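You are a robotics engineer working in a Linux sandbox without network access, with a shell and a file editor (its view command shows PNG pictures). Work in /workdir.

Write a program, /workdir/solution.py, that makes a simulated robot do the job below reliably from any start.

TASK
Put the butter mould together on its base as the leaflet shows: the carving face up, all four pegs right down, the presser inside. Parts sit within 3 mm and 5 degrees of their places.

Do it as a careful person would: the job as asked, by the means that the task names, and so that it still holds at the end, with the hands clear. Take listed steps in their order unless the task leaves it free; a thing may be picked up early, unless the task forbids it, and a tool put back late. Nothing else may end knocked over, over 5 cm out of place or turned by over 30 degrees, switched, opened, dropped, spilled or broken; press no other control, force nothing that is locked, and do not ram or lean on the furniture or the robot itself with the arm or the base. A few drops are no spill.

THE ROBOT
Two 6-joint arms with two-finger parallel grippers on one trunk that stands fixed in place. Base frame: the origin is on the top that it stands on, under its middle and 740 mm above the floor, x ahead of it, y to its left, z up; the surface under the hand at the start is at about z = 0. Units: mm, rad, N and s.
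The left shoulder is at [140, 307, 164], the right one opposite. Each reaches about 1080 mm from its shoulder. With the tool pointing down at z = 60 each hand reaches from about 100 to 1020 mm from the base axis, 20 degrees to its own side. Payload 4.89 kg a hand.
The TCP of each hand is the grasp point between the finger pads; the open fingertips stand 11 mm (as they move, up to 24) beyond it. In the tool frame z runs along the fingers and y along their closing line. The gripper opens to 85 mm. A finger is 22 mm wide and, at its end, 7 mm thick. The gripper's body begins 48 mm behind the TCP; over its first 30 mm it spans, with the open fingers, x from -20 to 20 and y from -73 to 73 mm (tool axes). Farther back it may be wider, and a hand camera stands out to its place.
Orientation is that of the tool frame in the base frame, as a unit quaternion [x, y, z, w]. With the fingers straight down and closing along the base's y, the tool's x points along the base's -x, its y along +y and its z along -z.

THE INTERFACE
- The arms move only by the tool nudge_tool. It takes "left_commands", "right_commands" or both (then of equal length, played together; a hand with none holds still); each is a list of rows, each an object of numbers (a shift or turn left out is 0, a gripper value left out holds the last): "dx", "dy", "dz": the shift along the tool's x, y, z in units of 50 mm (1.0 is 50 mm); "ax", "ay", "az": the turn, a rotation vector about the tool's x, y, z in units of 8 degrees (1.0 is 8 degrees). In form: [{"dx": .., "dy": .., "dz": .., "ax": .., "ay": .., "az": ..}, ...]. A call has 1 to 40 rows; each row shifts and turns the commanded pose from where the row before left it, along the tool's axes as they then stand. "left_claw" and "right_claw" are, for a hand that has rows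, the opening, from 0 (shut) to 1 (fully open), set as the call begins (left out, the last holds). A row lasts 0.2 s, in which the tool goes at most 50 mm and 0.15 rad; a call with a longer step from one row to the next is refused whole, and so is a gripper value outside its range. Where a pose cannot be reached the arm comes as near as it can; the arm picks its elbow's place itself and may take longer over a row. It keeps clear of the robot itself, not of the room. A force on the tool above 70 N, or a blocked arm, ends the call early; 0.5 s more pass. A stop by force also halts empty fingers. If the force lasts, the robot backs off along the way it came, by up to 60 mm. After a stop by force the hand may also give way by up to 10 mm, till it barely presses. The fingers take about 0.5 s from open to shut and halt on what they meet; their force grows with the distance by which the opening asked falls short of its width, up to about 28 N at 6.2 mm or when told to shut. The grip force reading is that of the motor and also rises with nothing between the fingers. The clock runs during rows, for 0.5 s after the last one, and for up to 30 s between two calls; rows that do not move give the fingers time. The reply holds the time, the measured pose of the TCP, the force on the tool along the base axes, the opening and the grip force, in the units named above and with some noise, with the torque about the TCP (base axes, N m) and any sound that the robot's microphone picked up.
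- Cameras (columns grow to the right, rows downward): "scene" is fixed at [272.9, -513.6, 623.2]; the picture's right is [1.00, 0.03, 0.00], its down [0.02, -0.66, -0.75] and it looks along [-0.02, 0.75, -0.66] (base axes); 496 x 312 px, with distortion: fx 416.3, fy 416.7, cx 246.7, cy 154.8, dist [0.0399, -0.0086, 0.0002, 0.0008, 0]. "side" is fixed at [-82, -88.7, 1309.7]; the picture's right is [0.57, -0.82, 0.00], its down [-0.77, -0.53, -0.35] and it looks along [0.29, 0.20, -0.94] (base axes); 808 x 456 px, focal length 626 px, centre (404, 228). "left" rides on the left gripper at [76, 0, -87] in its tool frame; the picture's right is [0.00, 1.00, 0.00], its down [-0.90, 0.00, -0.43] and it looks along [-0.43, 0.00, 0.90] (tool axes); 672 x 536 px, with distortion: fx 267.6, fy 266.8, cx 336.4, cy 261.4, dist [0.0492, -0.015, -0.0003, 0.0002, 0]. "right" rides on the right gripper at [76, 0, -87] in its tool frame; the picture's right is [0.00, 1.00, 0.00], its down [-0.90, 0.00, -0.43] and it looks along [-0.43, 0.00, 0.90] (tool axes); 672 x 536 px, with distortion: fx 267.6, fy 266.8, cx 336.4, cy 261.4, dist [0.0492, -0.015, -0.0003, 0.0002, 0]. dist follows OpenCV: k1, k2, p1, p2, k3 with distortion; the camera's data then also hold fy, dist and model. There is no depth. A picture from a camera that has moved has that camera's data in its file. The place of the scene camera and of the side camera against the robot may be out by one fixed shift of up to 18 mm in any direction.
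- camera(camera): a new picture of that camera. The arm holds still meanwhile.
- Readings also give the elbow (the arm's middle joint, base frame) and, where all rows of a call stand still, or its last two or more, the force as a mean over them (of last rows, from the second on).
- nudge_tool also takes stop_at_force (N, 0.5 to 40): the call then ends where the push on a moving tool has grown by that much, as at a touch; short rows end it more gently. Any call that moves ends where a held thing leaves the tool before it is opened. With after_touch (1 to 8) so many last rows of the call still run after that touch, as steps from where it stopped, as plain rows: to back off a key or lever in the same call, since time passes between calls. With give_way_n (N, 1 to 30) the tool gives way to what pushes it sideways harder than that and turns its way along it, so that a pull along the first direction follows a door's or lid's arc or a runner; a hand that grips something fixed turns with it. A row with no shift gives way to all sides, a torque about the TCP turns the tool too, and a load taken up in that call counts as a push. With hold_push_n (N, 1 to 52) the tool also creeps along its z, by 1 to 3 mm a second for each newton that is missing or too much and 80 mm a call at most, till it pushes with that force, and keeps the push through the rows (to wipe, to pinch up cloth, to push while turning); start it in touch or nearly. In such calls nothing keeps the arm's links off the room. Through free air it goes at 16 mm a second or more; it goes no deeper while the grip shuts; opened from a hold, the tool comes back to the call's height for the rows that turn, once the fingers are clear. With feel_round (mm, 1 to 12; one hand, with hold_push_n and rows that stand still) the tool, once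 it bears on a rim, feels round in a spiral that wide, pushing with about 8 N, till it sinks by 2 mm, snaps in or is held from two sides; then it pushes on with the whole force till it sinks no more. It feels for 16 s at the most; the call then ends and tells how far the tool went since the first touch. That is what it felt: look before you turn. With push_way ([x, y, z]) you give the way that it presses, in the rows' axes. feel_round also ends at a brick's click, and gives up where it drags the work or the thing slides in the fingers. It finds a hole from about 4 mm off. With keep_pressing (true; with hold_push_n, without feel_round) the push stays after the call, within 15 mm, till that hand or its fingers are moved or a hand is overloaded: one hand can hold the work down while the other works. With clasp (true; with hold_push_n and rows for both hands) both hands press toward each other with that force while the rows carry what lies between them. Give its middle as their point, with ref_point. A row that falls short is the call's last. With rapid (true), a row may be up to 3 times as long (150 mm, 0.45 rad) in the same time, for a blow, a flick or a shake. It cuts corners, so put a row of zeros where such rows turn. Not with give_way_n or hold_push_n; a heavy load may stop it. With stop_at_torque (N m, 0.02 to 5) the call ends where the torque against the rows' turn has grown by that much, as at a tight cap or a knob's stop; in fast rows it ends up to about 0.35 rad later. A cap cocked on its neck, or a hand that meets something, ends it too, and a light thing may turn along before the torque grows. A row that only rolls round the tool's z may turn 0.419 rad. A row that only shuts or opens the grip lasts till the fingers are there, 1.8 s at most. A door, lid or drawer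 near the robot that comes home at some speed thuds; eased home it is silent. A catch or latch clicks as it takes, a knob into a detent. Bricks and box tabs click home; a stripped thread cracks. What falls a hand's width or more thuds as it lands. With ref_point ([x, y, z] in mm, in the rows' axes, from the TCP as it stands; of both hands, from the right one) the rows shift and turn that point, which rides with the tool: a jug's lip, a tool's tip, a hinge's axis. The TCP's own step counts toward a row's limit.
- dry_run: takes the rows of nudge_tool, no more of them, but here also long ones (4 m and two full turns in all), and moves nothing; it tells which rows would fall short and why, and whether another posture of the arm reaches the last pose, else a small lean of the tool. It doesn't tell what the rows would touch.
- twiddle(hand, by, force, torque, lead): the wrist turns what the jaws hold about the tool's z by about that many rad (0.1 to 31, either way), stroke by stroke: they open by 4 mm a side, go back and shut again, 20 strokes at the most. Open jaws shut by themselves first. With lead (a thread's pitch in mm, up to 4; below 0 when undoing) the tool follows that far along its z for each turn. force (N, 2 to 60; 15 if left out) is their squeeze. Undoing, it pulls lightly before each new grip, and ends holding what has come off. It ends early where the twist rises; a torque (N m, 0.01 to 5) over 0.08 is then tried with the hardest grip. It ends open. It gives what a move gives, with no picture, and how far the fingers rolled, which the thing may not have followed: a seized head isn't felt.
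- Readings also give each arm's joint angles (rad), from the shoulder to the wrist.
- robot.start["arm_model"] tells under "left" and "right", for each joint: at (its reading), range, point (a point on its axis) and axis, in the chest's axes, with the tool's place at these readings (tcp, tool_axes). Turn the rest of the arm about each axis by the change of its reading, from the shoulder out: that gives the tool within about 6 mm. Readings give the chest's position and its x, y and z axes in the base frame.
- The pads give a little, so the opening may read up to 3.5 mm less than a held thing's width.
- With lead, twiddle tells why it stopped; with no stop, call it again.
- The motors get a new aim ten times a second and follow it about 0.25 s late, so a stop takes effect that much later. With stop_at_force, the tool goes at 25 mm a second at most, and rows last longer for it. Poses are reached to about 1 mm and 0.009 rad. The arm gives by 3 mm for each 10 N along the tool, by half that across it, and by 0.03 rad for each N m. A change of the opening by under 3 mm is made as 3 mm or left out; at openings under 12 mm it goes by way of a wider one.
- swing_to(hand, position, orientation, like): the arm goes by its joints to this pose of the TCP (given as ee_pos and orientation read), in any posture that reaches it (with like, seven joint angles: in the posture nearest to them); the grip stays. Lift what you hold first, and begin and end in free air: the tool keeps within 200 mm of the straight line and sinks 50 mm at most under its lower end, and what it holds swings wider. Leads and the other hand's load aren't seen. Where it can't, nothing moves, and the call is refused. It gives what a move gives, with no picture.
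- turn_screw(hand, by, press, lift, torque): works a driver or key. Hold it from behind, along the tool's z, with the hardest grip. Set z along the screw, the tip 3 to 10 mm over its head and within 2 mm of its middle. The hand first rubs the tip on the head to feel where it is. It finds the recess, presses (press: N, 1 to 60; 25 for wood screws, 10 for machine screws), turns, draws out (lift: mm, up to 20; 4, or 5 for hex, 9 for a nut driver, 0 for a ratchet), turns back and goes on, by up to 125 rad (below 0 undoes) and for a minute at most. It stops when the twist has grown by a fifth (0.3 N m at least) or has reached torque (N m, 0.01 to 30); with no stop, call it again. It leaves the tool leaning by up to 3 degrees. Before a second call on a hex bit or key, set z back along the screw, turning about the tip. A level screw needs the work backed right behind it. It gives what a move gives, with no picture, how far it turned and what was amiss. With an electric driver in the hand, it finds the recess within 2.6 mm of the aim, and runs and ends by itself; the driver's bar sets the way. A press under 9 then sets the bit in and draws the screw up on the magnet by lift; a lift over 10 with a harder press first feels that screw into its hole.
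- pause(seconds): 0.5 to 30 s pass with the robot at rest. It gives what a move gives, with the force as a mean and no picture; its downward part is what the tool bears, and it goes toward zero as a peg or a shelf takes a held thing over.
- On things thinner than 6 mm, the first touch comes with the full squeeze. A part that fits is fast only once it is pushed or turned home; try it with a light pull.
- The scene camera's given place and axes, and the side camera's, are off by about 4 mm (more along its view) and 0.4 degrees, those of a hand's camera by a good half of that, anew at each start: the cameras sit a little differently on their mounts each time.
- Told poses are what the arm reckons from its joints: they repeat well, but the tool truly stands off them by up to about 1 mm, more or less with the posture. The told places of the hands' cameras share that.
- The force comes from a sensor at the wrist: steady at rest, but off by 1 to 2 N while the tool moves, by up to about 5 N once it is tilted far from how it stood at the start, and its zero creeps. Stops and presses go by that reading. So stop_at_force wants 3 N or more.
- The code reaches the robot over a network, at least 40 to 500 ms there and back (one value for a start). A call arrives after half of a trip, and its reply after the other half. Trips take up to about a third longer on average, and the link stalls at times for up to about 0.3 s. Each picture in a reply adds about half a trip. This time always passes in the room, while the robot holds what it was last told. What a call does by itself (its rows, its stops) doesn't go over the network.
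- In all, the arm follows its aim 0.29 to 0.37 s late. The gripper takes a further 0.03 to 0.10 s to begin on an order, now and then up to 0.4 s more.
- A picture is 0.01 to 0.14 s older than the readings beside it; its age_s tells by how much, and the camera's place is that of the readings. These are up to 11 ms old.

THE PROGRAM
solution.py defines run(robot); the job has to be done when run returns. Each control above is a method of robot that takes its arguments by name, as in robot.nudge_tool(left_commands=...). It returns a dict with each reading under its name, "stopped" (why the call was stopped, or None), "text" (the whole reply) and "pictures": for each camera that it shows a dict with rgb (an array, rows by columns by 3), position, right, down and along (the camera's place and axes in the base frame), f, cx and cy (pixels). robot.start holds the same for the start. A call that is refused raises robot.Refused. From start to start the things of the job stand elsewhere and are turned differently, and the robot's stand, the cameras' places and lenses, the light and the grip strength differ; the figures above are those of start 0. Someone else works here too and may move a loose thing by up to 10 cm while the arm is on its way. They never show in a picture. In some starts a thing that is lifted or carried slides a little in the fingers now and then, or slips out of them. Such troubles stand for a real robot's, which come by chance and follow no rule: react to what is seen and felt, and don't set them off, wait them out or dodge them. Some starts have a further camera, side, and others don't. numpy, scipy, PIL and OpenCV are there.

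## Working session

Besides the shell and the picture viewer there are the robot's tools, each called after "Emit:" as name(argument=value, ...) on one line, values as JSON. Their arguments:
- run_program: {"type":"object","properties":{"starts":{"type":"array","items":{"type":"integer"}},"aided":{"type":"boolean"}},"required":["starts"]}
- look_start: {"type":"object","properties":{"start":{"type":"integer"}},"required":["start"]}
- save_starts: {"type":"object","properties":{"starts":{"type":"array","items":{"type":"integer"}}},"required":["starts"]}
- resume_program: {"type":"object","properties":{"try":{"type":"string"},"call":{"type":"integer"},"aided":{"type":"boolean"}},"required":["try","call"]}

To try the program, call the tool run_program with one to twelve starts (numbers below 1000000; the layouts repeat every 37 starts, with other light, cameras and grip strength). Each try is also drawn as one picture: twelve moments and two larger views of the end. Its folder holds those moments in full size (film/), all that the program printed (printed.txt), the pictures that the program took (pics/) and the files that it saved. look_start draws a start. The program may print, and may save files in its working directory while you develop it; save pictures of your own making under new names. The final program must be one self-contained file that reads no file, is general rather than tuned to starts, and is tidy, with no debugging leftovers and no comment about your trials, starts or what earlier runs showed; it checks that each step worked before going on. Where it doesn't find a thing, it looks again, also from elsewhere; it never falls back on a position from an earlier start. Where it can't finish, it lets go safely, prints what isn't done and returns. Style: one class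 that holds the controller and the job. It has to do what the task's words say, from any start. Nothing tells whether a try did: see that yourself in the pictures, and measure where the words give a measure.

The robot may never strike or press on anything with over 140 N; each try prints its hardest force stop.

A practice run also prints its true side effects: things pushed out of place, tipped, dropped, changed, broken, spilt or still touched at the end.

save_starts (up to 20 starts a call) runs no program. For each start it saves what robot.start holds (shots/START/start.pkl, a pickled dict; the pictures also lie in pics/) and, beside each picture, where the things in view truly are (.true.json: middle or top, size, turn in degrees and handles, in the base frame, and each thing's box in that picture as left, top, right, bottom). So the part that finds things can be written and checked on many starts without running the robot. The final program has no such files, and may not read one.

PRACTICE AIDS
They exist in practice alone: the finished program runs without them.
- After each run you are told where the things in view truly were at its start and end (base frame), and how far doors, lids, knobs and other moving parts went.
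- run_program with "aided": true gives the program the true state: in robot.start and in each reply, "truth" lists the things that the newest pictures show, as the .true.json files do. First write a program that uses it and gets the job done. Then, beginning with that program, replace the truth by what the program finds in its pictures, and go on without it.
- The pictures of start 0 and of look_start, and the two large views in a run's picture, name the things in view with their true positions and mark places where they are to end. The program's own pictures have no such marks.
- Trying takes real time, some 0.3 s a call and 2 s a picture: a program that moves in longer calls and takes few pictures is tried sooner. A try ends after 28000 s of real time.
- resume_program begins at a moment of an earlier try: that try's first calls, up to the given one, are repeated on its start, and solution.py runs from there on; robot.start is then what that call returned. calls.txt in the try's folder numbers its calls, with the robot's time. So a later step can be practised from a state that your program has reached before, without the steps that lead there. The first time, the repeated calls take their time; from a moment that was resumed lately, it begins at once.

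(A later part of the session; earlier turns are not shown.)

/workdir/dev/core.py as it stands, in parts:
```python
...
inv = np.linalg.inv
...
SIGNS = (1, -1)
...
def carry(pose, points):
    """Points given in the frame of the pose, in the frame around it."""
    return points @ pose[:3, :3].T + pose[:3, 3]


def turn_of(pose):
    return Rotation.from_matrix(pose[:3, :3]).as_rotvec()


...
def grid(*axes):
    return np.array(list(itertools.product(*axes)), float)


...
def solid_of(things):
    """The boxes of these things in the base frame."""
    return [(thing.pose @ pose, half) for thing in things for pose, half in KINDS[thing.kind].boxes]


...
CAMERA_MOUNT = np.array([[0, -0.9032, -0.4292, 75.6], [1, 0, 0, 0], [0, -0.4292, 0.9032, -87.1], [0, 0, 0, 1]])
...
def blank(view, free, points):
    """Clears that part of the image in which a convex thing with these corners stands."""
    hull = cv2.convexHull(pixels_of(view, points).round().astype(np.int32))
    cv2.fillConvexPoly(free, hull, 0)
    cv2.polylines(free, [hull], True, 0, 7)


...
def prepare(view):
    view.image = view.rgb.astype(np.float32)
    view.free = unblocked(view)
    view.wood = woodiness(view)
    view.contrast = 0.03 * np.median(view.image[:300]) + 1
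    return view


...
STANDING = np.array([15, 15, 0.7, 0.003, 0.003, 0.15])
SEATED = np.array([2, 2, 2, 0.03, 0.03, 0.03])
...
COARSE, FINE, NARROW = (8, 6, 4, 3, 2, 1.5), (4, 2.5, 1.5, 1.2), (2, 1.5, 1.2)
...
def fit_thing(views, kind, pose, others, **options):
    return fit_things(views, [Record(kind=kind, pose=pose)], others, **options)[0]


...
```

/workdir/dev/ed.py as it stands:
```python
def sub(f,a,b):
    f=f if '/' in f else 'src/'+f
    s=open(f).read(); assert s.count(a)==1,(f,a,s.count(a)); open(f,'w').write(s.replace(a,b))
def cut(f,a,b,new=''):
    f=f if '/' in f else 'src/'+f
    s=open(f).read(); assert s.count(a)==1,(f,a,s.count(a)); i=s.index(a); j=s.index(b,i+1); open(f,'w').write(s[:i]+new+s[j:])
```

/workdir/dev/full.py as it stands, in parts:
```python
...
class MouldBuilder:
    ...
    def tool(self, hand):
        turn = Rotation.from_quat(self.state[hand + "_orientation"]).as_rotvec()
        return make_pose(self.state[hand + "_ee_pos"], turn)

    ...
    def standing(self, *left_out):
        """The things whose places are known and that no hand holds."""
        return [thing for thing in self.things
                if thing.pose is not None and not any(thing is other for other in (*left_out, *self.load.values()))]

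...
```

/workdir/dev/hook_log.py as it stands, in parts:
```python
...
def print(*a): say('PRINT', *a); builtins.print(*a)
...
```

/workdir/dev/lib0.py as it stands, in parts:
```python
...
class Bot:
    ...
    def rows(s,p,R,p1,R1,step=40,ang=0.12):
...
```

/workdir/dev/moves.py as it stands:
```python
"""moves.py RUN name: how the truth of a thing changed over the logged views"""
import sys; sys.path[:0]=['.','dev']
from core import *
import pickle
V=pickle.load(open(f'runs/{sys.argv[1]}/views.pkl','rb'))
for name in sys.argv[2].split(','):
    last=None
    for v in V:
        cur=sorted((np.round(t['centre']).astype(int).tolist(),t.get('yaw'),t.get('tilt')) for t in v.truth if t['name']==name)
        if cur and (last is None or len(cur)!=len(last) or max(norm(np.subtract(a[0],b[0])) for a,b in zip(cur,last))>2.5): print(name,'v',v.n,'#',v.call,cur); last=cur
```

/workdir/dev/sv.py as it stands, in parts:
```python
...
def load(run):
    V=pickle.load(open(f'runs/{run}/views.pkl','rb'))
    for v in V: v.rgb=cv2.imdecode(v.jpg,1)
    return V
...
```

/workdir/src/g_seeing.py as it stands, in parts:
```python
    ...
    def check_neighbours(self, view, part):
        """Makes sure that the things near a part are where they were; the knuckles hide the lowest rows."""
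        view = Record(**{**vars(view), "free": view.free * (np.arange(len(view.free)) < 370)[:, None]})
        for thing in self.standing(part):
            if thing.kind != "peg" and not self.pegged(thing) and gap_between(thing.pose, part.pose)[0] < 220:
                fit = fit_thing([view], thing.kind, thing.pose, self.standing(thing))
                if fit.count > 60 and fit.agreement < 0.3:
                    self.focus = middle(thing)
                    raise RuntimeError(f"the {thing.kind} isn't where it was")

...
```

```bash
cd /workdir && cat src/d_vision.py; cat dev/sv.py
```

```text
# ---------------------------------------------------------------------------------------------
# Pictures of the hand cameras

CAMERA_MOUNT = np.array([[0, -0.9032, -0.4292, 75.6], [1, 0, 0, 0], [0, -0.4292, 0.9032, -87.1], [0, 0, 0, 1]])


def project(view, points):
    """The pixels of points given in the camera's frame."""
    depth = np.maximum(points[..., 2], 1.0)
    x, y = np.clip(points[..., 0] / depth, -1.7, 1.7), np.clip(points[..., 1] / depth, -1.4, 1.4)
    k1, k2, p1, p2, k3 = view.dist
    square = np.minimum(x * x + y * y, 3.0)
    gain = 1 + square * (k1 + square * (k2 + square * k3))
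    return view.centre + view.focal * np.stack([x * gain + 2 * p1 * x * y + p2 * (square + 2 * x * x),
                                                y * gain + 2 * p2 * x * y + p1 * (square + 2 * y * y)], -1)


def pixels_of(view, points):
    return project(view, carry(inv(view.camera), points))


def sample(image, pixels, smoothing=cv2.INTER_LINEAR):
    """The image's values at a two-dimensional array of pixels; zero outside of it."""
    return cv2.remap(image, pixels.astype(np.float32), None, smoothing)


def unblocked(view):
    """An image that is 1 where neither the robot nor the picture's border is in the way."""
    balls = hand_balls(view.opening)
    groups = [np.c_[carry(view.tool, balls[:, :3]), balls[:, 3] + 1][balls[:, 2] > -90]]
    bodies = [(MAST, MAST_RADII + 5)]
    for hand in HANDS:
        count = FORE_LINK if hand == view.hand else len(LINK_RADII)
        bodies.append((arm_body(hand, view.joints[hand])[1][0, :count], LINK_RADII[:count] + 8))
    for capsules, radii in bodies:
        for (a, b), radius in zip(capsules, radii):
            spine = np.linspace(a, b, int(2 * norm(b - a) / radius) + 2)
            groups.append(np.c_[spine, np.full(len(spine), radius)])
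    balls = np.vstack(groups)
    centres = carry(inv(view.camera), balls[:, :3])
    free = np.zeros(view.rgb.shape[:2], np.float32)
    free[3:450, 3:-3] = 1
    angles = np.linspace(0, 2 * np.pi, 16, endpoint=False)[:, None]
    for centre, radius in zip(centres, balls[:, 3]):
        if centre[2] > radius:
            across = np.cross(centre, (0, 1, 0))
            other = np.cross(centre, across)
            outline = centre + radius * (np.cos(angles) * across / norm(across) + np.sin(angles) * other / norm(other))
            cv2.fillConvexPoly(free, cv2.convexHull(project(view, outline).round().astype(np.int32)), 0)
    return free


def blank(view, free, points):
    """Clears that part of the image in which a convex thing with these corners stands."""
    hull = cv2.convexHull(pixels_of(view, points).round().astype(np.int32))
    cv2.fillConvexPoly(free, hull, 0)
    cv2.polylines(free, [hull], True, 0, 7)


def woodiness(view):
    """An image that goes from 0 on the grey top to 1 on wood, whatever the light's colour."""
    red, green, blue = np.log(cv2.GaussianBlur(view.image, (0, 0), 0.8) + 6).transpose(2, 0, 1)
    warmth = red - (green + blue) / 2
    spots = pixels_of(view, grid(np.arange(0, 520, 15), np.arange(-540, 541, 15), [0]))[None]
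    on_top = sample(warmth, spots)[sample(view.free, spots) > 0.99]
    grey = np.percentile(on_top if len(on_top) > 50 else warmth, 30)
    return np.clip((warmth - grey - 0.10) / 0.14, 0, 1)


def prepare(view):
    view.image = view.rgb.astype(np.float32)
    view.free = unblocked(view)
    view.wood = woodiness(view)
    view.contrast = 0.03 * np.median(view.image[:300]) + 1
    return view


def hidden(eye, points, boxes, growth):
    """Which points lie behind or inside one of the boxes, these grown by so much."""
    covered = np.zeros(len(points), bool)
    for pose, half in boxes:
        start = (eye - pose[:3, 3]) @ pose[:3, :3]
        rays = (points - eye) @ pose[:3, :3] + 1e-9
        near, far = (-half - growth - start) / rays, (half + growth - start) / rays
        enter, leave = np.minimum(near, far).max(1), np.maximum(near, far).min(1)
        covered |= (enter < leave) & (enter < 1) & (leave > 0)
    return covered


def outline(turned, eye):
    """Rows of point and direction along the outline that a turned shape shows to the eye."""
    radius, height, slope = turned.T
    cosine = (radius - np.tan(slope) * (eye[2] - height)) / max(norm(eye[:2]), 1e-3)
    shown = np.abs(cosine) < 0.995
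    radius, height, slope = np.tile(turned[shown], (2, 1)).T
    angle = np.arctan2(eye[1], eye[0]) + np.outer(SIGNS, np.arccos(cosine[shown])).ravel()
    points = np.c_[radius * np.cos(angle), radius * np.sin(angle), height]
    along = np.cross(np.c_[np.cos(angle), np.sin(angle), np.tan(slope)], eye - points)
    return np.c_[points, along / norm(along, axis=1, keepdims=True)]


def visible_edges(view, kind, pose, boxes):
    """The edge points in sight of a part at this pose: in the camera's frame, as pixels, and
    their normals in the picture."""
    shape = KINDS[kind]
    seen = inv(view.camera) @ pose
    eye = inv(seen)[:3, 3]
    edges = np.vstack([shape.edges, outline(shape.turned, eye)]) if hasattr(shape, "turned") else shape.edges
    points = carry(seen, edges[:, :3])
    if not len(points):
        return points, points[:, :2], points[:, :2]
    pixels = project(view, points)
    tangents = project(view, carry(seen, edges[:, :3] + 0.1 * edges[:, 3:])) - pixels
    lengths = norm(tangents, axis=1)
    keep = (points[:, 2] > 30) & (lengths * points[:, 2] > 0.025 * view.focal[0])
    keep &= (sample(view.free, pixels[None])[0] > 0.99) | (kind == "open fingers")
    keep[keep] = ~hidden(eye, edges[keep, :3], shape.boxes, -0.2)
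    keep[keep] = ~hidden(view.camera[:3, 3], carry(pose, edges[keep, :3]), boxes, 1.0)
    return points[keep], pixels[keep], (tangents[:, ::-1] * [1, -1])[keep] / lengths[keep, None]


def find_edges(view, pixels, normals, reach):
    """How far along its normal each pixel has an edge of the picture, and a weight from 0 to 1."""
    steps = np.arange(-reach - 2.5, reach + 2.51, 0.33)
    tangents = normals[:, ::-1] * [1, -1]
    profiles = sum(sample(view.image, (pixels + shift * tangents)[:, None] + steps[:, None] * normals[:, None],
                          cv2.INTER_CUBIC) for shift in (-1, 0, 1))
    slope = norm(gaussian_filter1d(profiles, 1.6 + reach / 5, axis=1, order=1), axis=2)
    before, middle, after = slope[:, :-2], slope[:, 1:-1], slope[:, 2:]
    steps = steps[1:-1]
    peaks = middle * (middle > before) * (middle >= after) * (np.abs(steps) <= reach) * np.exp(-(steps / reach) ** 2)
    best = np.arange(len(pixels)), peaks.argmax(1)
    bend = np.minimum(before[best] - 2 * middle[best] + after[best], -1e-6)
    offsets = steps[best[1]] + 0.165 * (before[best] - after[best]) / bend
    weights = np.clip(middle[best] / view.contrast / 3 - 0.25, 0, 1) * (peaks[best] > 0)
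    return np.where(weights > 0, offsets, 0), weights


def edge_rows(view, kind, pose, pivot, boxes, reach):
    """For each edge point in sight: its offset in pixels, its weight, and how the point moves
    with a step of the part about the pivot and with a step of the camera."""
    points, pixels, normals = visible_edges(view, kind, pose, boxes)
    if len(points) < 8:
        return np.zeros((0, 14))
    slope = np.stack([((project(view, points + step) - pixels) * normals).sum(1) * 100 for step in np.eye(3) / 100], 1)
    pivot = inv(view.camera) @ pivot
    return np.c_[(*find_edges(view, pixels, normals, reach),
                  slope @ pivot[:3, :3], np.cross(points - pivot[:3, 3], slope) @ pivot[:3, :3],
                  -slope, -np.cross(points, slope))]


STANDING = np.array([15, 15, 0.7, 0.003, 0.003, 0.15])
SEATED = np.array([2, 2, 2, 0.03, 0.03, 0.03])
STEADY = np.array([1, 1, 1, 6, 6, 6])
LEANING = np.array([15, 15, 10, 0.3, 0.3, 0.3])
MOUNT_SPREAD = np.array([3, 3, 3, 0.006, 0.006, 0.006])
COARSE, FINE, NARROW = (8, 6, 4, 3, 2, 1.5), (4, 2.5, 1.5, 1.2), (2, 1.5, 1.2)


def fit_things(views, things, others, spreads=STANDING, reaches=FINE, pivot=None, mounts=None):
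    """Copies of the things, moved so that their edges fit the pictures, each with the count of its edge
    points in sight, and the number (support) and share (agreement) of them that lie on edges. The spreads
    say how far the things may move about the pivot, else about their own middles. Where mounts are given,
    those of the cameras are fitted too."""
    count = len(things)
    steps = np.zeros((count + len(HANDS), 6))
    if mounts is not None:
        errors = [inv(CAMERA_MOUNT) @ mounts[hand] for hand in HANDS]
        steps[count:] = [np.r_[error[:3, 3], turn_of(error)] for error in errors]
    stiffness = 1 / np.square(np.r_[np.tile(spreads, count), MOUNT_SPREAD, MOUNT_SPREAD])
    pivots = [make_pose(middle(thing)) if pivot is None else pivot for thing in things]
    fitted = [Record(**vars(thing)) for thing in things]
    for reach in reaches:
        sets = []
        for index, thing in enumerate(fitted):
            boxes = solid_of([other for other in (*fitted, *others) if other is not thing])
            centre = thing.pose @ inv(things[index].pose) @ pivots[index]
            sets += [(index, view, edge_rows(view, thing.kind, thing.pose, centre, boxes, reach)) for view in views]
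        if mounts is not None:
            sets += [(-1, view, edge_rows(view, "open fingers", view.tool, view.tool, [], 2 * reach))
                     for view in views if view.opening > FULL_OPENING - 1]
        table = np.vstack([rows for _, _, rows in sets])
        owners = np.concatenate([np.full(len(rows), index) for index, _, rows in sets])
        cameras = np.concatenate([np.full(len(rows), count + HANDS.index(view.hand)) for _, view, rows in sets])
        slopes = np.zeros((len(table), len(steps), 6))
        slopes[owners >= 0, owners[owners >= 0]] = table[owners >= 0, 2:8]
        slopes[np.arange(len(table)), cameras] = table[:, 8:] * (mounts is not None)
        offsets, weights, slopes = table[:, 0], table[:, 1], slopes.reshape(len(table), steps.size)
        change = np.zeros(steps.size)
        for scale in reach * np.array([1.0, 0.6, 0.4, 0.3]):
            trust = weights / (1 + ((offsets - slopes @ change) / scale) ** 2) / max(1.0, reach / 2) ** 2
            change = np.linalg.solve(slopes.T * trust @ slopes + np.diag(stiffness),
                                     slopes.T @ (trust * offsets) - stiffness * steps.ravel())
        steps += change.reshape(-1, 6)
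        agrees = (weights > 0.15) & (np.abs(offsets - slopes @ change) < 0.8)
        for index, (thing, step, centre) in enumerate(zip(fitted, steps, pivots)):
            thing.pose = centre @ make_pose(step[:3], step[3:]) @ inv(centre) @ things[index].pose
            thing.count, thing.support = np.sum(owners == index), agrees[owners == index].sum()
            thing.agreement = thing.support / (thing.count + 5)
        if mounts is not None:
            mounts.update({hand: CAMERA_MOUNT @ make_pose(step[:3], step[3:])
                           for hand, step in zip(HANDS, steps[count:])})
            for view in views:
                view.camera = view.tool @ mounts[view.hand]
    return fitted


def fit_thing(views, kind, pose, others, **options):
    return fit_things(views, [Record(kind=kind, pose=pose)], others, **options)[0]


def evidence(fit):
    return 3 * fit.support - fit.count


def better_fit(fit, rivals):
    """The first fit, unless a rival explains clearly more of the pictures."""
    return max([fit, *rivals], key=lambda other: evidence(other) + (other is fit) * (6 + fit.count / 10))
"""sv.py run v1 v2 ... [-z x0,y0,x1,y1,scale] [-n]: logged views with the fits drawn in"""
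import sys; sys.path[:0]=['.','dev']
from core import *
import pickle
def load(run):
    V=pickle.load(open(f'runs/{run}/views.pkl','rb'))
    for v in V: v.rgb=cv2.imdecode(v.jpg,1)
    return V
def draw(v,crop=(0,0,672,440),k=1,marks=True,fits=None):
    prepare(v); x0,y0,x1,y1=crop
    im=cv2.resize(v.rgb[y0:y1,x0:x1,::-1],None,fx=k,fy=k,interpolation=cv2.INTER_CUBIC).copy()
    im=np.clip(im*1.25,0,255).astype(np.uint8)
    if marks:
        for (t0,f,others,o),c in zip(fits or v.fits,[(0,255,0),(255,255,0),(0,255,255),(255,0,255)]*5):
            px=visible_edges(v,f.kind,f.pose,solid_of(others))[1]
            for p in ((px-[x0,y0]+.5)*k-.5): cv2.circle(im,(int(p[0]*8),int(p[1]*8)),4*int(k>1.5)+3,c,-1,cv2.LINE_AA,3)
    cv2.putText(im,f'v{v.n}',(4,16),0,.55,(255,255,255),1)
    return im
def sheet(ims,out='a.jpg',W=1400):
    n=max(1,W//ims[0].shape[1]); n=min(n,len(ims)); ims=ims+[ims[0]*0]*(-len(ims)%n)
    cv2.imwrite(out,np.vstack([np.hstack(ims[i:i+n]) for i in range(0,len(ims),n)]),[1,88])
if __name__=='__main__':
    a=sys.argv[1:]; crop=(0,0,672,440); k=1; marks='-n' not in a
    if not marks: a.remove('-n')
    if '-z' in a:
        i=a.index('-z'); z=[float(x) for x in a[i+1].split(',')]; crop=tuple(map(int,z[:4])); k=z[4]; del a[i:i+2]
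    V=load(a[0]); sheet([draw(V[int(i)],crop,k,marks) for i in a[1:]])
```

```bash
cd /workdir && python dev/sv.py 038_start104 45 -z 100,100,600,440,2.6 && cp a.jpg a1.jpg && python dev/sv.py 038_start108 49 -z 100,100,600,440,2.6 && cp a.jpg a2.jpg
```

```text
(no output)
```

View /workdir/a1.jpg

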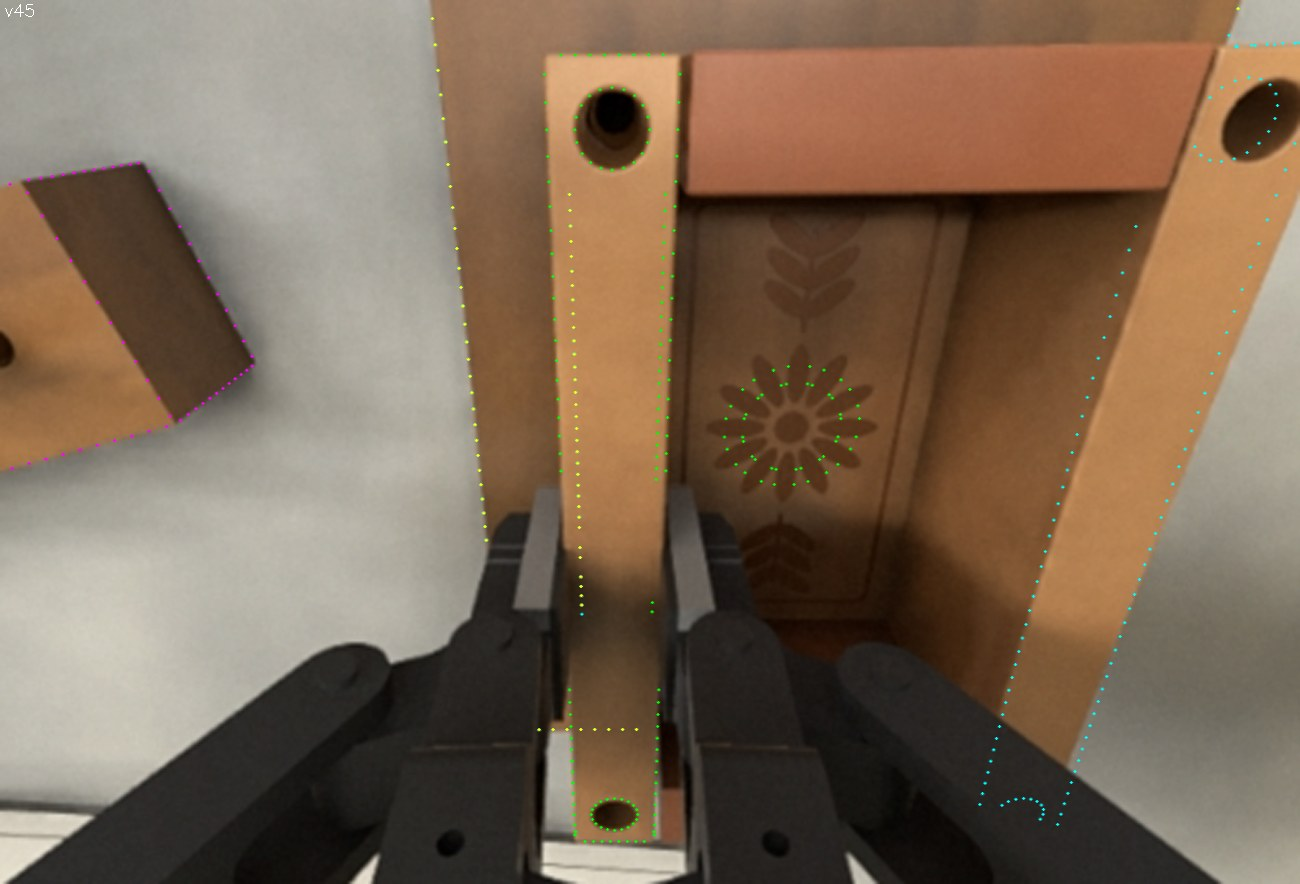

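```bash
cd /workdir && cat > dev/t50.py <<'E'
import sys; sys.path[:0]=['.','dev']
from core import *
from sv import load
np.set_printoptions(suppress=True, precision=2)
for run,n in ('038_start104',45),('038_start106',45),('038_start108',49):
    v=load(run)[n]; prepare(v)
    v.free*= (np.arange(len(v.free))<370)[:,None]
    t0,f,others,o=v.fits[-1]
    held=v.fits[0][1]
    for pose, half in solid_of([held]): blank(v, v.free, carry(pose, half * grid(SIGNS, SIGNS, SIGNS)))
    for sp in STANDING,SEATED:
        for re in FINE,COARSE,(12,8,6,4,3,2,1.5):
            g=fit_thing([v],t0.kind,t0.pose,others,spreads=sp,reaches=re)
            d=inv(t0.pose)@g.pose
            print(run,sp is SEATED,re[0],'%.2f'%g.agreement,g.count,d[:3,3],np.degrees(turn_of(d)))
E
python dev/t50.py; grep -n "SEAT side\|fit v4[0-5] side" runs/038_start104/log.txt | cut -c1-150
```

```text
038_start104 False 4 0.28 90 [-0.17  1.46 -0.01] [0.01 0.01 2.  ]
038_start104 False 8 0.92 93 [-0.11  2.11 -0.22] [-0.03  0.01 -0.46]
038_start104 False 12 0.92 93 [-0.11  2.11 -0.22] [-0.03  0.01 -0.46]
038_start104 True 4 0.30 89 [0.07 0.93 0.34] [-0.61 -0.28  0.25]
038_start104 True 8 0.95 92 [-0.27  0.77  0.49] [-0.83  0.16 -0.34]
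038_start104 True 12 0.95 92 [-0.27  0.77  0.49] [-0.84  0.17 -0.34]
038_start106 False 4 0.30 92 [-0.07 -1.04 -0.04] [-0.02 -0.   -1.63]
038_start106 False 8 0.94 99 [-0.02 -1.79  0.05] [0.02 0.02 0.66]
038_start106 False 12 0.94 99 [-0.02 -1.79  0.05] [0.02 0.02 0.66]
038_start106 True 4 0.28 90 [ 0.65 -0.44  0.58] [ 0.2  -0.79 -1.06]
038_start106 True 8 0.94 98 [-0.27 -0.73  0.64] [0.62 0.31 0.42]
038_start106 True 12 0.94 98 [-0.27 -0.73  0.64] [0.62 0.31 0.42]
038_start108 False 4 0.24 115 [-0.69 -1.26  0.31] [-0.01  0.02  1.23]
038_start108 False 8 0.92 122 [-0.57 -3.13 -0.51] [ 0.07  0.03 -0.57]
038_start108 False 12 0.92 122 [-0.57 -3.13 -0.51] [ 0.07  0.03 -0.57]
038_start108 True 4 0.27 115 [-1.01 -0.48  0.47] [0.78 0.4  1.04]
038_start108 True 8 0.95 121 [-0.51 -0.84  0.5 ] [ 1.86 -0.06 -0.48]
038_start108 True 12 0.95 121 [-0.51 -0.83  0.5 ] [ 1.87 -0.06 -0.48]
300:    SEAT side board [ 0.82 -0.32  0.42] True
312:    fit v40 side board a0.96 n153 at [447.37 356.31  -0.23] step [-0.17  0.28 -0.05 -0.   -0.   -0.09]
315:    fit v41 side board a0.91 n152 at [447.75 356.5   -0.31] step [ 0.17 -0.38 -0.09  0.    0.   -0.04]
320:    fit v42 side board a0.85 n125 at [447.96 356.3   -0.3 ] step [ 0.06 -0.01  0.01  0.05  0.15 -0.26]
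326:    fit v43 side board a0.83 n125 at [281.94  91.62 120.24] step [ 0.12 -0.03 -0.14  0.02 -0.11  0.01]
330:    fit v43 side board a0.95 n143 at [268.98 166.02  21.32] step [ 0.18  0.29  0.05 -0.02 -0.02 -0.19]
336:    fit v44 side board a0.87 n125 at [281.98  92.2   68.71] step [ 0.1   0.   -0.19 -0.01 -0.03  0.03]
341:    fit v44 side board a0.94 n114 at [268.84 166.44  20.83] step [-0.01  0.45 -0.07 -0.01 -0.01 -0.32]
354:    fit v45 side board a0.85 n124 at [283.32  91.53  21.51] step [ 0.08  0.05 -0.05 -0.02 -0.09  0.  ]
359:    fit v45 side board a0.28 n90 at [268.45 167.2   20.96] step [-0.17  1.46 -0.01  0.01  0.01  2.  ]
394:    SEAT side board [0.21 0.14 0.8 ] True
450:    SEAT side board [ 0.29 -0.07  0.41] True
776:    SEAT side board [ 0.78 -0.16  0.25] True
778:    SEAT side board [1.17 0.15 0.11] True
912:    SEAT side board [ 1.17 -0.12  0.13] True
914:    SEAT side board [1.31 0.13 0.72] True
1012:    SEAT side board [ 1.11 -0.24  0.13] True
1014:    SEAT side board [ 1.18 -0.05  0.41] True
1149:    SEAT side board [ 1.2  -0.18  0.05] True
1151:    SEAT side board [1.08 0.01 0.52] True
1214:    SEAT side board [1.97 0.4  0.25] True
1216:    SEAT side board [1.52 0.94 0.55] True
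1395:    SEAT side board [ 1.2  -0.18  0.21] True
1397:    SEAT side board [0.9  0.09 0.39] True
```

```bash
cd /workdir && python - <<'E'
import sys; sys.path[:0]=['dev']
from ed import *
sub('src/g_seeing.py','''                fit = fit_thing([view], thing.kind, thing.pose, self.standing(thing))
                if fit.count > 60 and fit.agreement < 0.3:
''','''                fits = (fit_thing([view], thing.kind, thing.pose, self.standing(thing), reaches=reaches)
                        for reaches in (FINE, COARSE))
                if all(fit.count > 60 and fit.agreement < 0.3 for fit in fits):
''')
E
python dev/sv.py 038_start107 12 13 14 15 -z 136,100,536,440,1.7; python dev/moves.py 038_start107 "carved plate" | head -20; sed -n 40,62p runs/038_start107/log.txt | cut -c1-170
```

```text
carved plate v 0 # 6 [([195, 416, 7], -169.0, 0)]
carved plate v 15 # 43 [([392, 190, 112], 146.0, 54)]
carved plate v 16 # 46 [([293, 316, 179], 46.0, 54)]
carved plate v 17 # 48 [([235, 180, 178], 106.0, 54)]
carved plate v 18 # 50 [([324, 60, 178], 165.0, 55)]
carved plate v 19 # 53 [([532, 19, 298], -135.0, 55)]
carved plate v 20 # 55 [([531, 214, 179], -75.0, 55)]
carved plate v 21 # 57 [([442, 334, 179], -14.0, 55)]
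carved plate v 22 # 61 [([238, -200, 148], 0.0, 21)]
carved plate v 24 # 69 [([227, 300, 122], 0.0, 2)]
carved plate v 25 # 74 [([230, 300, 7], 1.0, 0)]
carved plate v 29 # 88 [([381, 197, 126], -33.0, 0)]
carved plate v 30 # 90 [([382, 197, 50], -33.0, 0)]
carved plate v 31 # 96 [([382, 196, 25], -33.0, 0)]
  #26 look v9
TRAVEL right
  #27 t82.3 r rows10  pos [ 329.8 -330.1  349.1] F [-0.3  0.9  0.2] w 85.3 g 0 
  #28 look v10
TRAVEL right
  #29 t89.4 r rows26  pos [199.5 -60.3 380.1] F [ 0.  -0.4  0. ] w 85.3 g 0 
  #30 look v11
STOCK views [0, 1, 2, 3, 4, 5, 6, 7, 8, 9, 10, 11]
    SEARCH peg block a0.81 m1.22 at [399.98 -56.38  17.58] up [-0.  0.  1.]
    SEARCH presser a0.75 m1.21 at [ 110.9  -104.83   41.81] up [ 0. -0.  1.]
    SEARCH plate a0.86 m1.26 at [195.51 415.49   7.12] up [-0. -0.  1.]
    SEARCH side board a0.83 m1.18 at [461.51 442.88  27.3 ] up [-0.  0.  1.]
    SEARCH side board a0.76 m1.11 at [171.68 108.03  28.23] up [0. 0. 1.]
    SEARCH end board a0.78 m1.17 at [237.36 -27.66  27.41] up [0. 0. 1.]
    SEARCH end board a0.74 m1.09 at [494.76 -93.07  26.7 ] up [-0.01  0.    1.  ]
    SEARCH peg a0.75 m1.15 at [410.07  17.72  48.31] up [-0.  0.  1.]
    SEARCH peg a0.74 m1.14 at [ 389.79 -130.93   48.58] up [-0.  0.  1.]
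    SEARCH peg a0.73 m1.13 at [396.52 -81.36  48.26] up [-0.  0.  1.]
    SEARCH peg a0.73 m1.13 at [403.27 -31.75  48.44] up [-0.  0.  1.]
   took 42 s missing [] undone ['plate', 'end board', 'side board', 'peg', 'presser'] wall 893.0
FETCH plate
TAKE right plate w59 c8.0 tilt0
TRAVEL right
```

View /workdir/a.jpg

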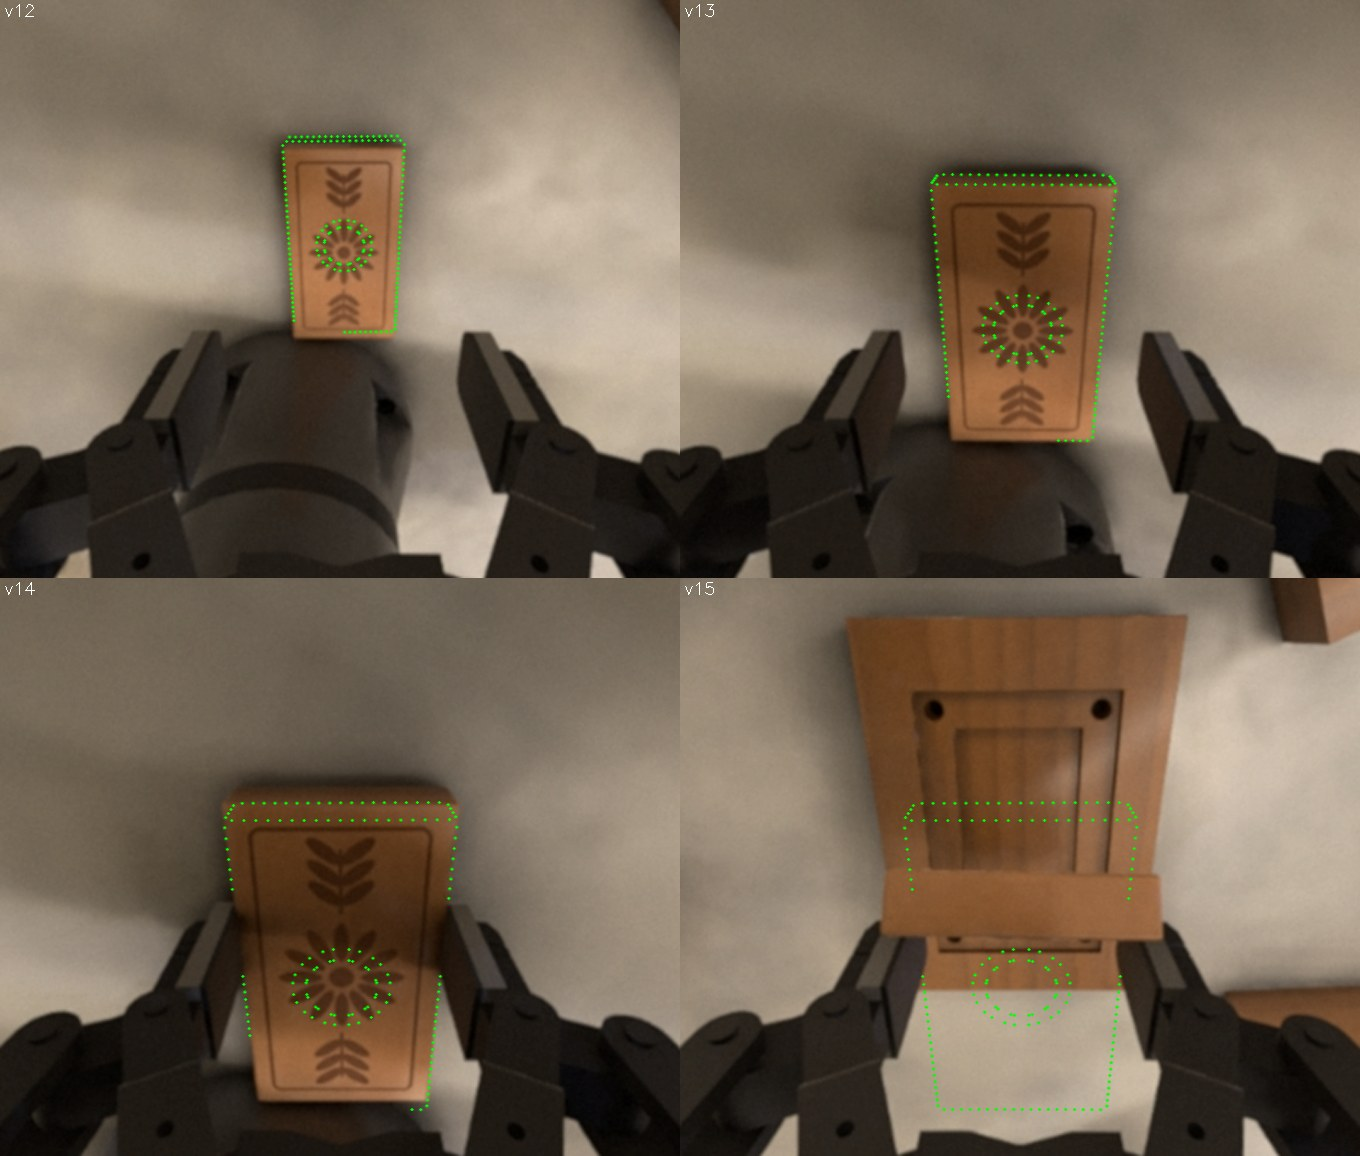

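```bash
cd /workdir && cat > dev/t51.py <<'E'
import sys; sys.path[:0]=['.','dev']
from core import *
from sv import load
import json,glob
np.set_printoptions(suppress=True, precision=2)
V=load('038_start107')
for n in 12,13,14,15:
    v=V[n]; print(n, v.tool[:3,3], v.camera[:3,3], (inv(v.tool)@v.camera)[:3,3], [ (f[0].pose[:3,3], f[1].pose[:3,3]) for f in v.fits][:1])
E
python dev/t51.py; ls runs/038_start107/pics | head -30; cat runs/038_start107/pics/000_right.json; head -c 1500 runs/038_start107/calls.txt
```

```text
12 [205.43 417.91 143.73] [284.15 432.45 239.03] [ 79.95   0.48 -95.39] [(array([195.67, 415.62,   0.15]), array([195.42, 415.19,  -0.22]))]
13 [202.03 416.88  61.76] [280.65 432.19 157.03] [ 79.95   0.48 -95.39] [(array([191.9 , 414.53,   0.2 ]), array([191.72, 414.7 ,   0.73]))]
14 [202.82 417.86  26.36] [281.22 432.23 121.95] [ 79.95   0.48 -95.39] [(array([188.02, 415.01,   1.31]), array([187.09, 415.1 ,   1.22]))]
15 [391.22 188.11 143.92] [457.97 143.28 238.92] [ 79.95   0.48 -95.39] [(array([377.86, 197.2 , 118.9 ]), array([377.86, 197.22, 118.92]))]
000_left.json
000_left.png
000_right.json
000_right.png
000_scene.json
000_scene.png
000_side.json
000_side.png
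009_left.json
009_left.png
011_left.json
011_left.png
014_left.json
014_left.png
017_left.json
017_left.png
019_left.json
019_left.png
022_left.json
022_left.png
028_right.json
028_right.png
030_right.json
030_right.png
033_right.json
033_right.png
036_right.json
036_right.png
038_right.json
038_right.png
{"position": [463.6, -160.9, 330.2], "right": [-0.0009, 1.0, -0.0], "down": [0.9032, 0.0008, 0.4292], "along": [0.4292, 0.0004, -0.9032], "f": 267.6, "cx": 336.4, "cy": 261.4, "fy": 266.8, "dist": [0.0492, -0.015, -0.0003, 0.0002, 0], "model": "radial", "age_s": 0.044}1 1.6 s nudge_tool
2 3.7 s nudge_tool
3 5.7 s nudge_tool
4 10.8 s nudge_tool
5 15.9 s nudge_tool
6 16.4 s camera
7 20.2 s nudge_tool
8 20.6 s camera
9 25.6 s nudge_tool
10 26.1 s camera
11 33.1 s nudge_tool
12 33.6 s camera
13 37.0 s nudge_tool
14 37.4 s camera
15 44.0 s nudge_tool
16 44.5 s camera
17 46.6 s nudge_tool
18 55.0 s nudge_tool
19 61.1 s nudge_tool
20 61.5 s camera
21 65.4 s nudge_tool
22 66.0 s camera
23 71.0 s nudge_tool
24 71.5 s camera
25 78.5 s nudge_tool
26 78.9 s camera
27 82.3 s nudge_tool
28 82.7 s camera
29 89.4 s nudge_tool
30 89.9 s camera
31 113.3 s nudge_tool
32 118.2 s nudge_tool
33 120.3 s nudge_tool
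34 120.8 s camera
35 123.6 s nudge_tool
36 124.0 s camera
37 126.0 s nudge_tool
38 129.8 s nudge_tool
39 131.9 s nudge_tool
40 132.3 s camera
41 136.3 s nudge_tool
42 139.9 s nudge_tool
43 140.4 s camera
44 144.6 s nudge_tool
45 149.9 s nudge_tool
46 150.3 s camera
47 156.1 s nudge_tool
48 156.5 s camera
49 160.7 s nudge_tool
50 161.2 s camera
51 170.7 s nudge_tool
52 174.4 s nudge_tool
53 174.8 s camera
54 179.0 s nudge_tool
55 179.4 s camera
56 183.5 s nudge_tool
57 184.0 s camera
58 198.6 s nudge_tool
59 204.1 s nudge_tool
60 209.8 s nudge_tool
61 210.3 s camera
62 213.3 s nudge_tool
63 217.1 s nudge_tool
64 219.1 s nudge_tool
65 221.2 s nudge_tool
66 224.7 s nudge_tool
67 225.2 s camera
68 244.4 s nudge_tool
69 244.8 s camera
70 248.2 s nudge_tool
71 252.6 s nudge_tool
72 254.9 s nudge_tool
73 257.2 s nudge_tool
74 257.7 s camera
75 260.4 s nudge_t
```

```bash
cd /workdir && cat > dev/t52.py <<'E'
import sys; sys.path[:0]=['.','dev']
from core import *
import json,glob,re
np.set_printoptions(suppress=True, precision=1)
for run in sys.argv[1:]:
    log=open(f'runs/{run}/log.txt').read().split('\n')
    last={}; rows=[]
    for l in log:
        m=re.match(r'  #(\d+) t\S+ ([lr]) rows.*? pos \[(.*?)\]',l)
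        if m: last[m[2]]=np.array(m[3].split(),float)
        m=re.match(r'  #(\d+) look v(\d+)',l)
        if m: rows.append((int(m[2]),dict(last)))
    pics=sorted(p for p in glob.glob(f'runs/{run}/pics/*.json') if '/000_' not in p)
    for h in 'left','right':
        j=json.load(open(f'runs/{run}/pics/000_{h}.json')); print(run,h,'start',j['position'],j['along'])
    for (n,last),p in list(zip(rows,pics))[:int(24)]:
        j=json.load(open(p)); h=p.split('_')[-1][0]
        R=np.c_[j['right'],j['down'],j['along']]@CAMERA_MOUNT[:3,:3].T
        d=np.array(j['position'])-last[h]-R@CAMERA_MOUNT[:3,3]
        print(n,h,'base',d,'tool',R.T@d, 'yaw %.0f'%np.degrees(np.arctan2(-R[1,0],-R[0,0])))
E
python dev/t52.py 038_start107
```

```text
038_start107 left start [421.2, 258.4, 437.6] [0.4304, 0.0004, -0.9026]
038_start107 right start [463.6, -160.9, 330.2] [0.4292, 0.0004, -0.9032]
0 l base [-0.6  0.1  0.4] tool [ 0.1 -0.6 -0.4] yaw -90
1 l base [-0.4  0.2  0.6] tool [ 0.3 -0.4 -0.6] yaw -90
2 l base [-0.9  0.4  0.7] tool [-1.  -0.6 -0.4] yaw -170
3 l base [-0.7  0.3  0.5] tool [ 0.8  0.  -0.5] yaw -20
4 l base [-1.   0.3  0.5] tool [ 1.1  0.3 -0.3] yaw 0
5 l base [-0.5  0.2  0.7] tool [-0.2 -0.5 -0.7] yaw -150
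6 r base [ 0.3  2.6 -5.6] tool [-2.6 -0.3  5.6] yaw 90
7 r base [ 0.3  2.  -5.9] tool [-3.  -0.3  5.4] yaw 90
8 r base [-2.4  1.1 -5.1] tool [-1.1 -0.6  5.5] yaw 170
9 r base [ 2.1  1.7 -5.7] tool [-2.5  0.8  5.7] yaw 20
10 r base [ 1.3  1.  -5.6] tool [-2.3  1.   5.3] yaw 0
11 r base [-1.   1.5 -6. ] tool [-2.1 -0.8  5.8] yaw 150
12 r base [-1.3  0.6 -5.3] tool [-1.2 -0.9  5.3] yaw -169
13 r base [-1.4  0.5 -5.7] tool [-1.2 -0.7  5.7] yaw -169
14 r base [-1.5  0.9 -5.4] tool [-1.3 -1.1  5.4] yaw -169
15 r base [-1.6  1.7 -5.4] tool [-2.2 -0.6  5.4] yaw 146
16 r base [ 1.9  2.  -5.5] tool [-2.7  0.   5.5] yaw 46
17 r base [-0.1  2.9 -5.6] tool [-2.8 -0.7  5.6] yaw 106
18 r base [-1.3  1.1 -5.7] tool [-1.5 -0.8  5.7] yaw 166
19 r base [-0.9 -0.3 -5.3] tool [-0.8 -0.5  5.2] yaw -134
20 r base [ 1.  -1.1 -5.7] tool [-1.3  0.7  5.7] yaw -74
21 r base [ 2.4  0.2 -5.3] tool [-2.2  0.8  5.3] yaw -14
22 r base [ 4.   1.3 -4. ] tool [-1.1  1.3  5.5] yaw -0
23 l base [-0.8  0.4  0.3] tool [0.8 0.4 0.2] yaw 0
```

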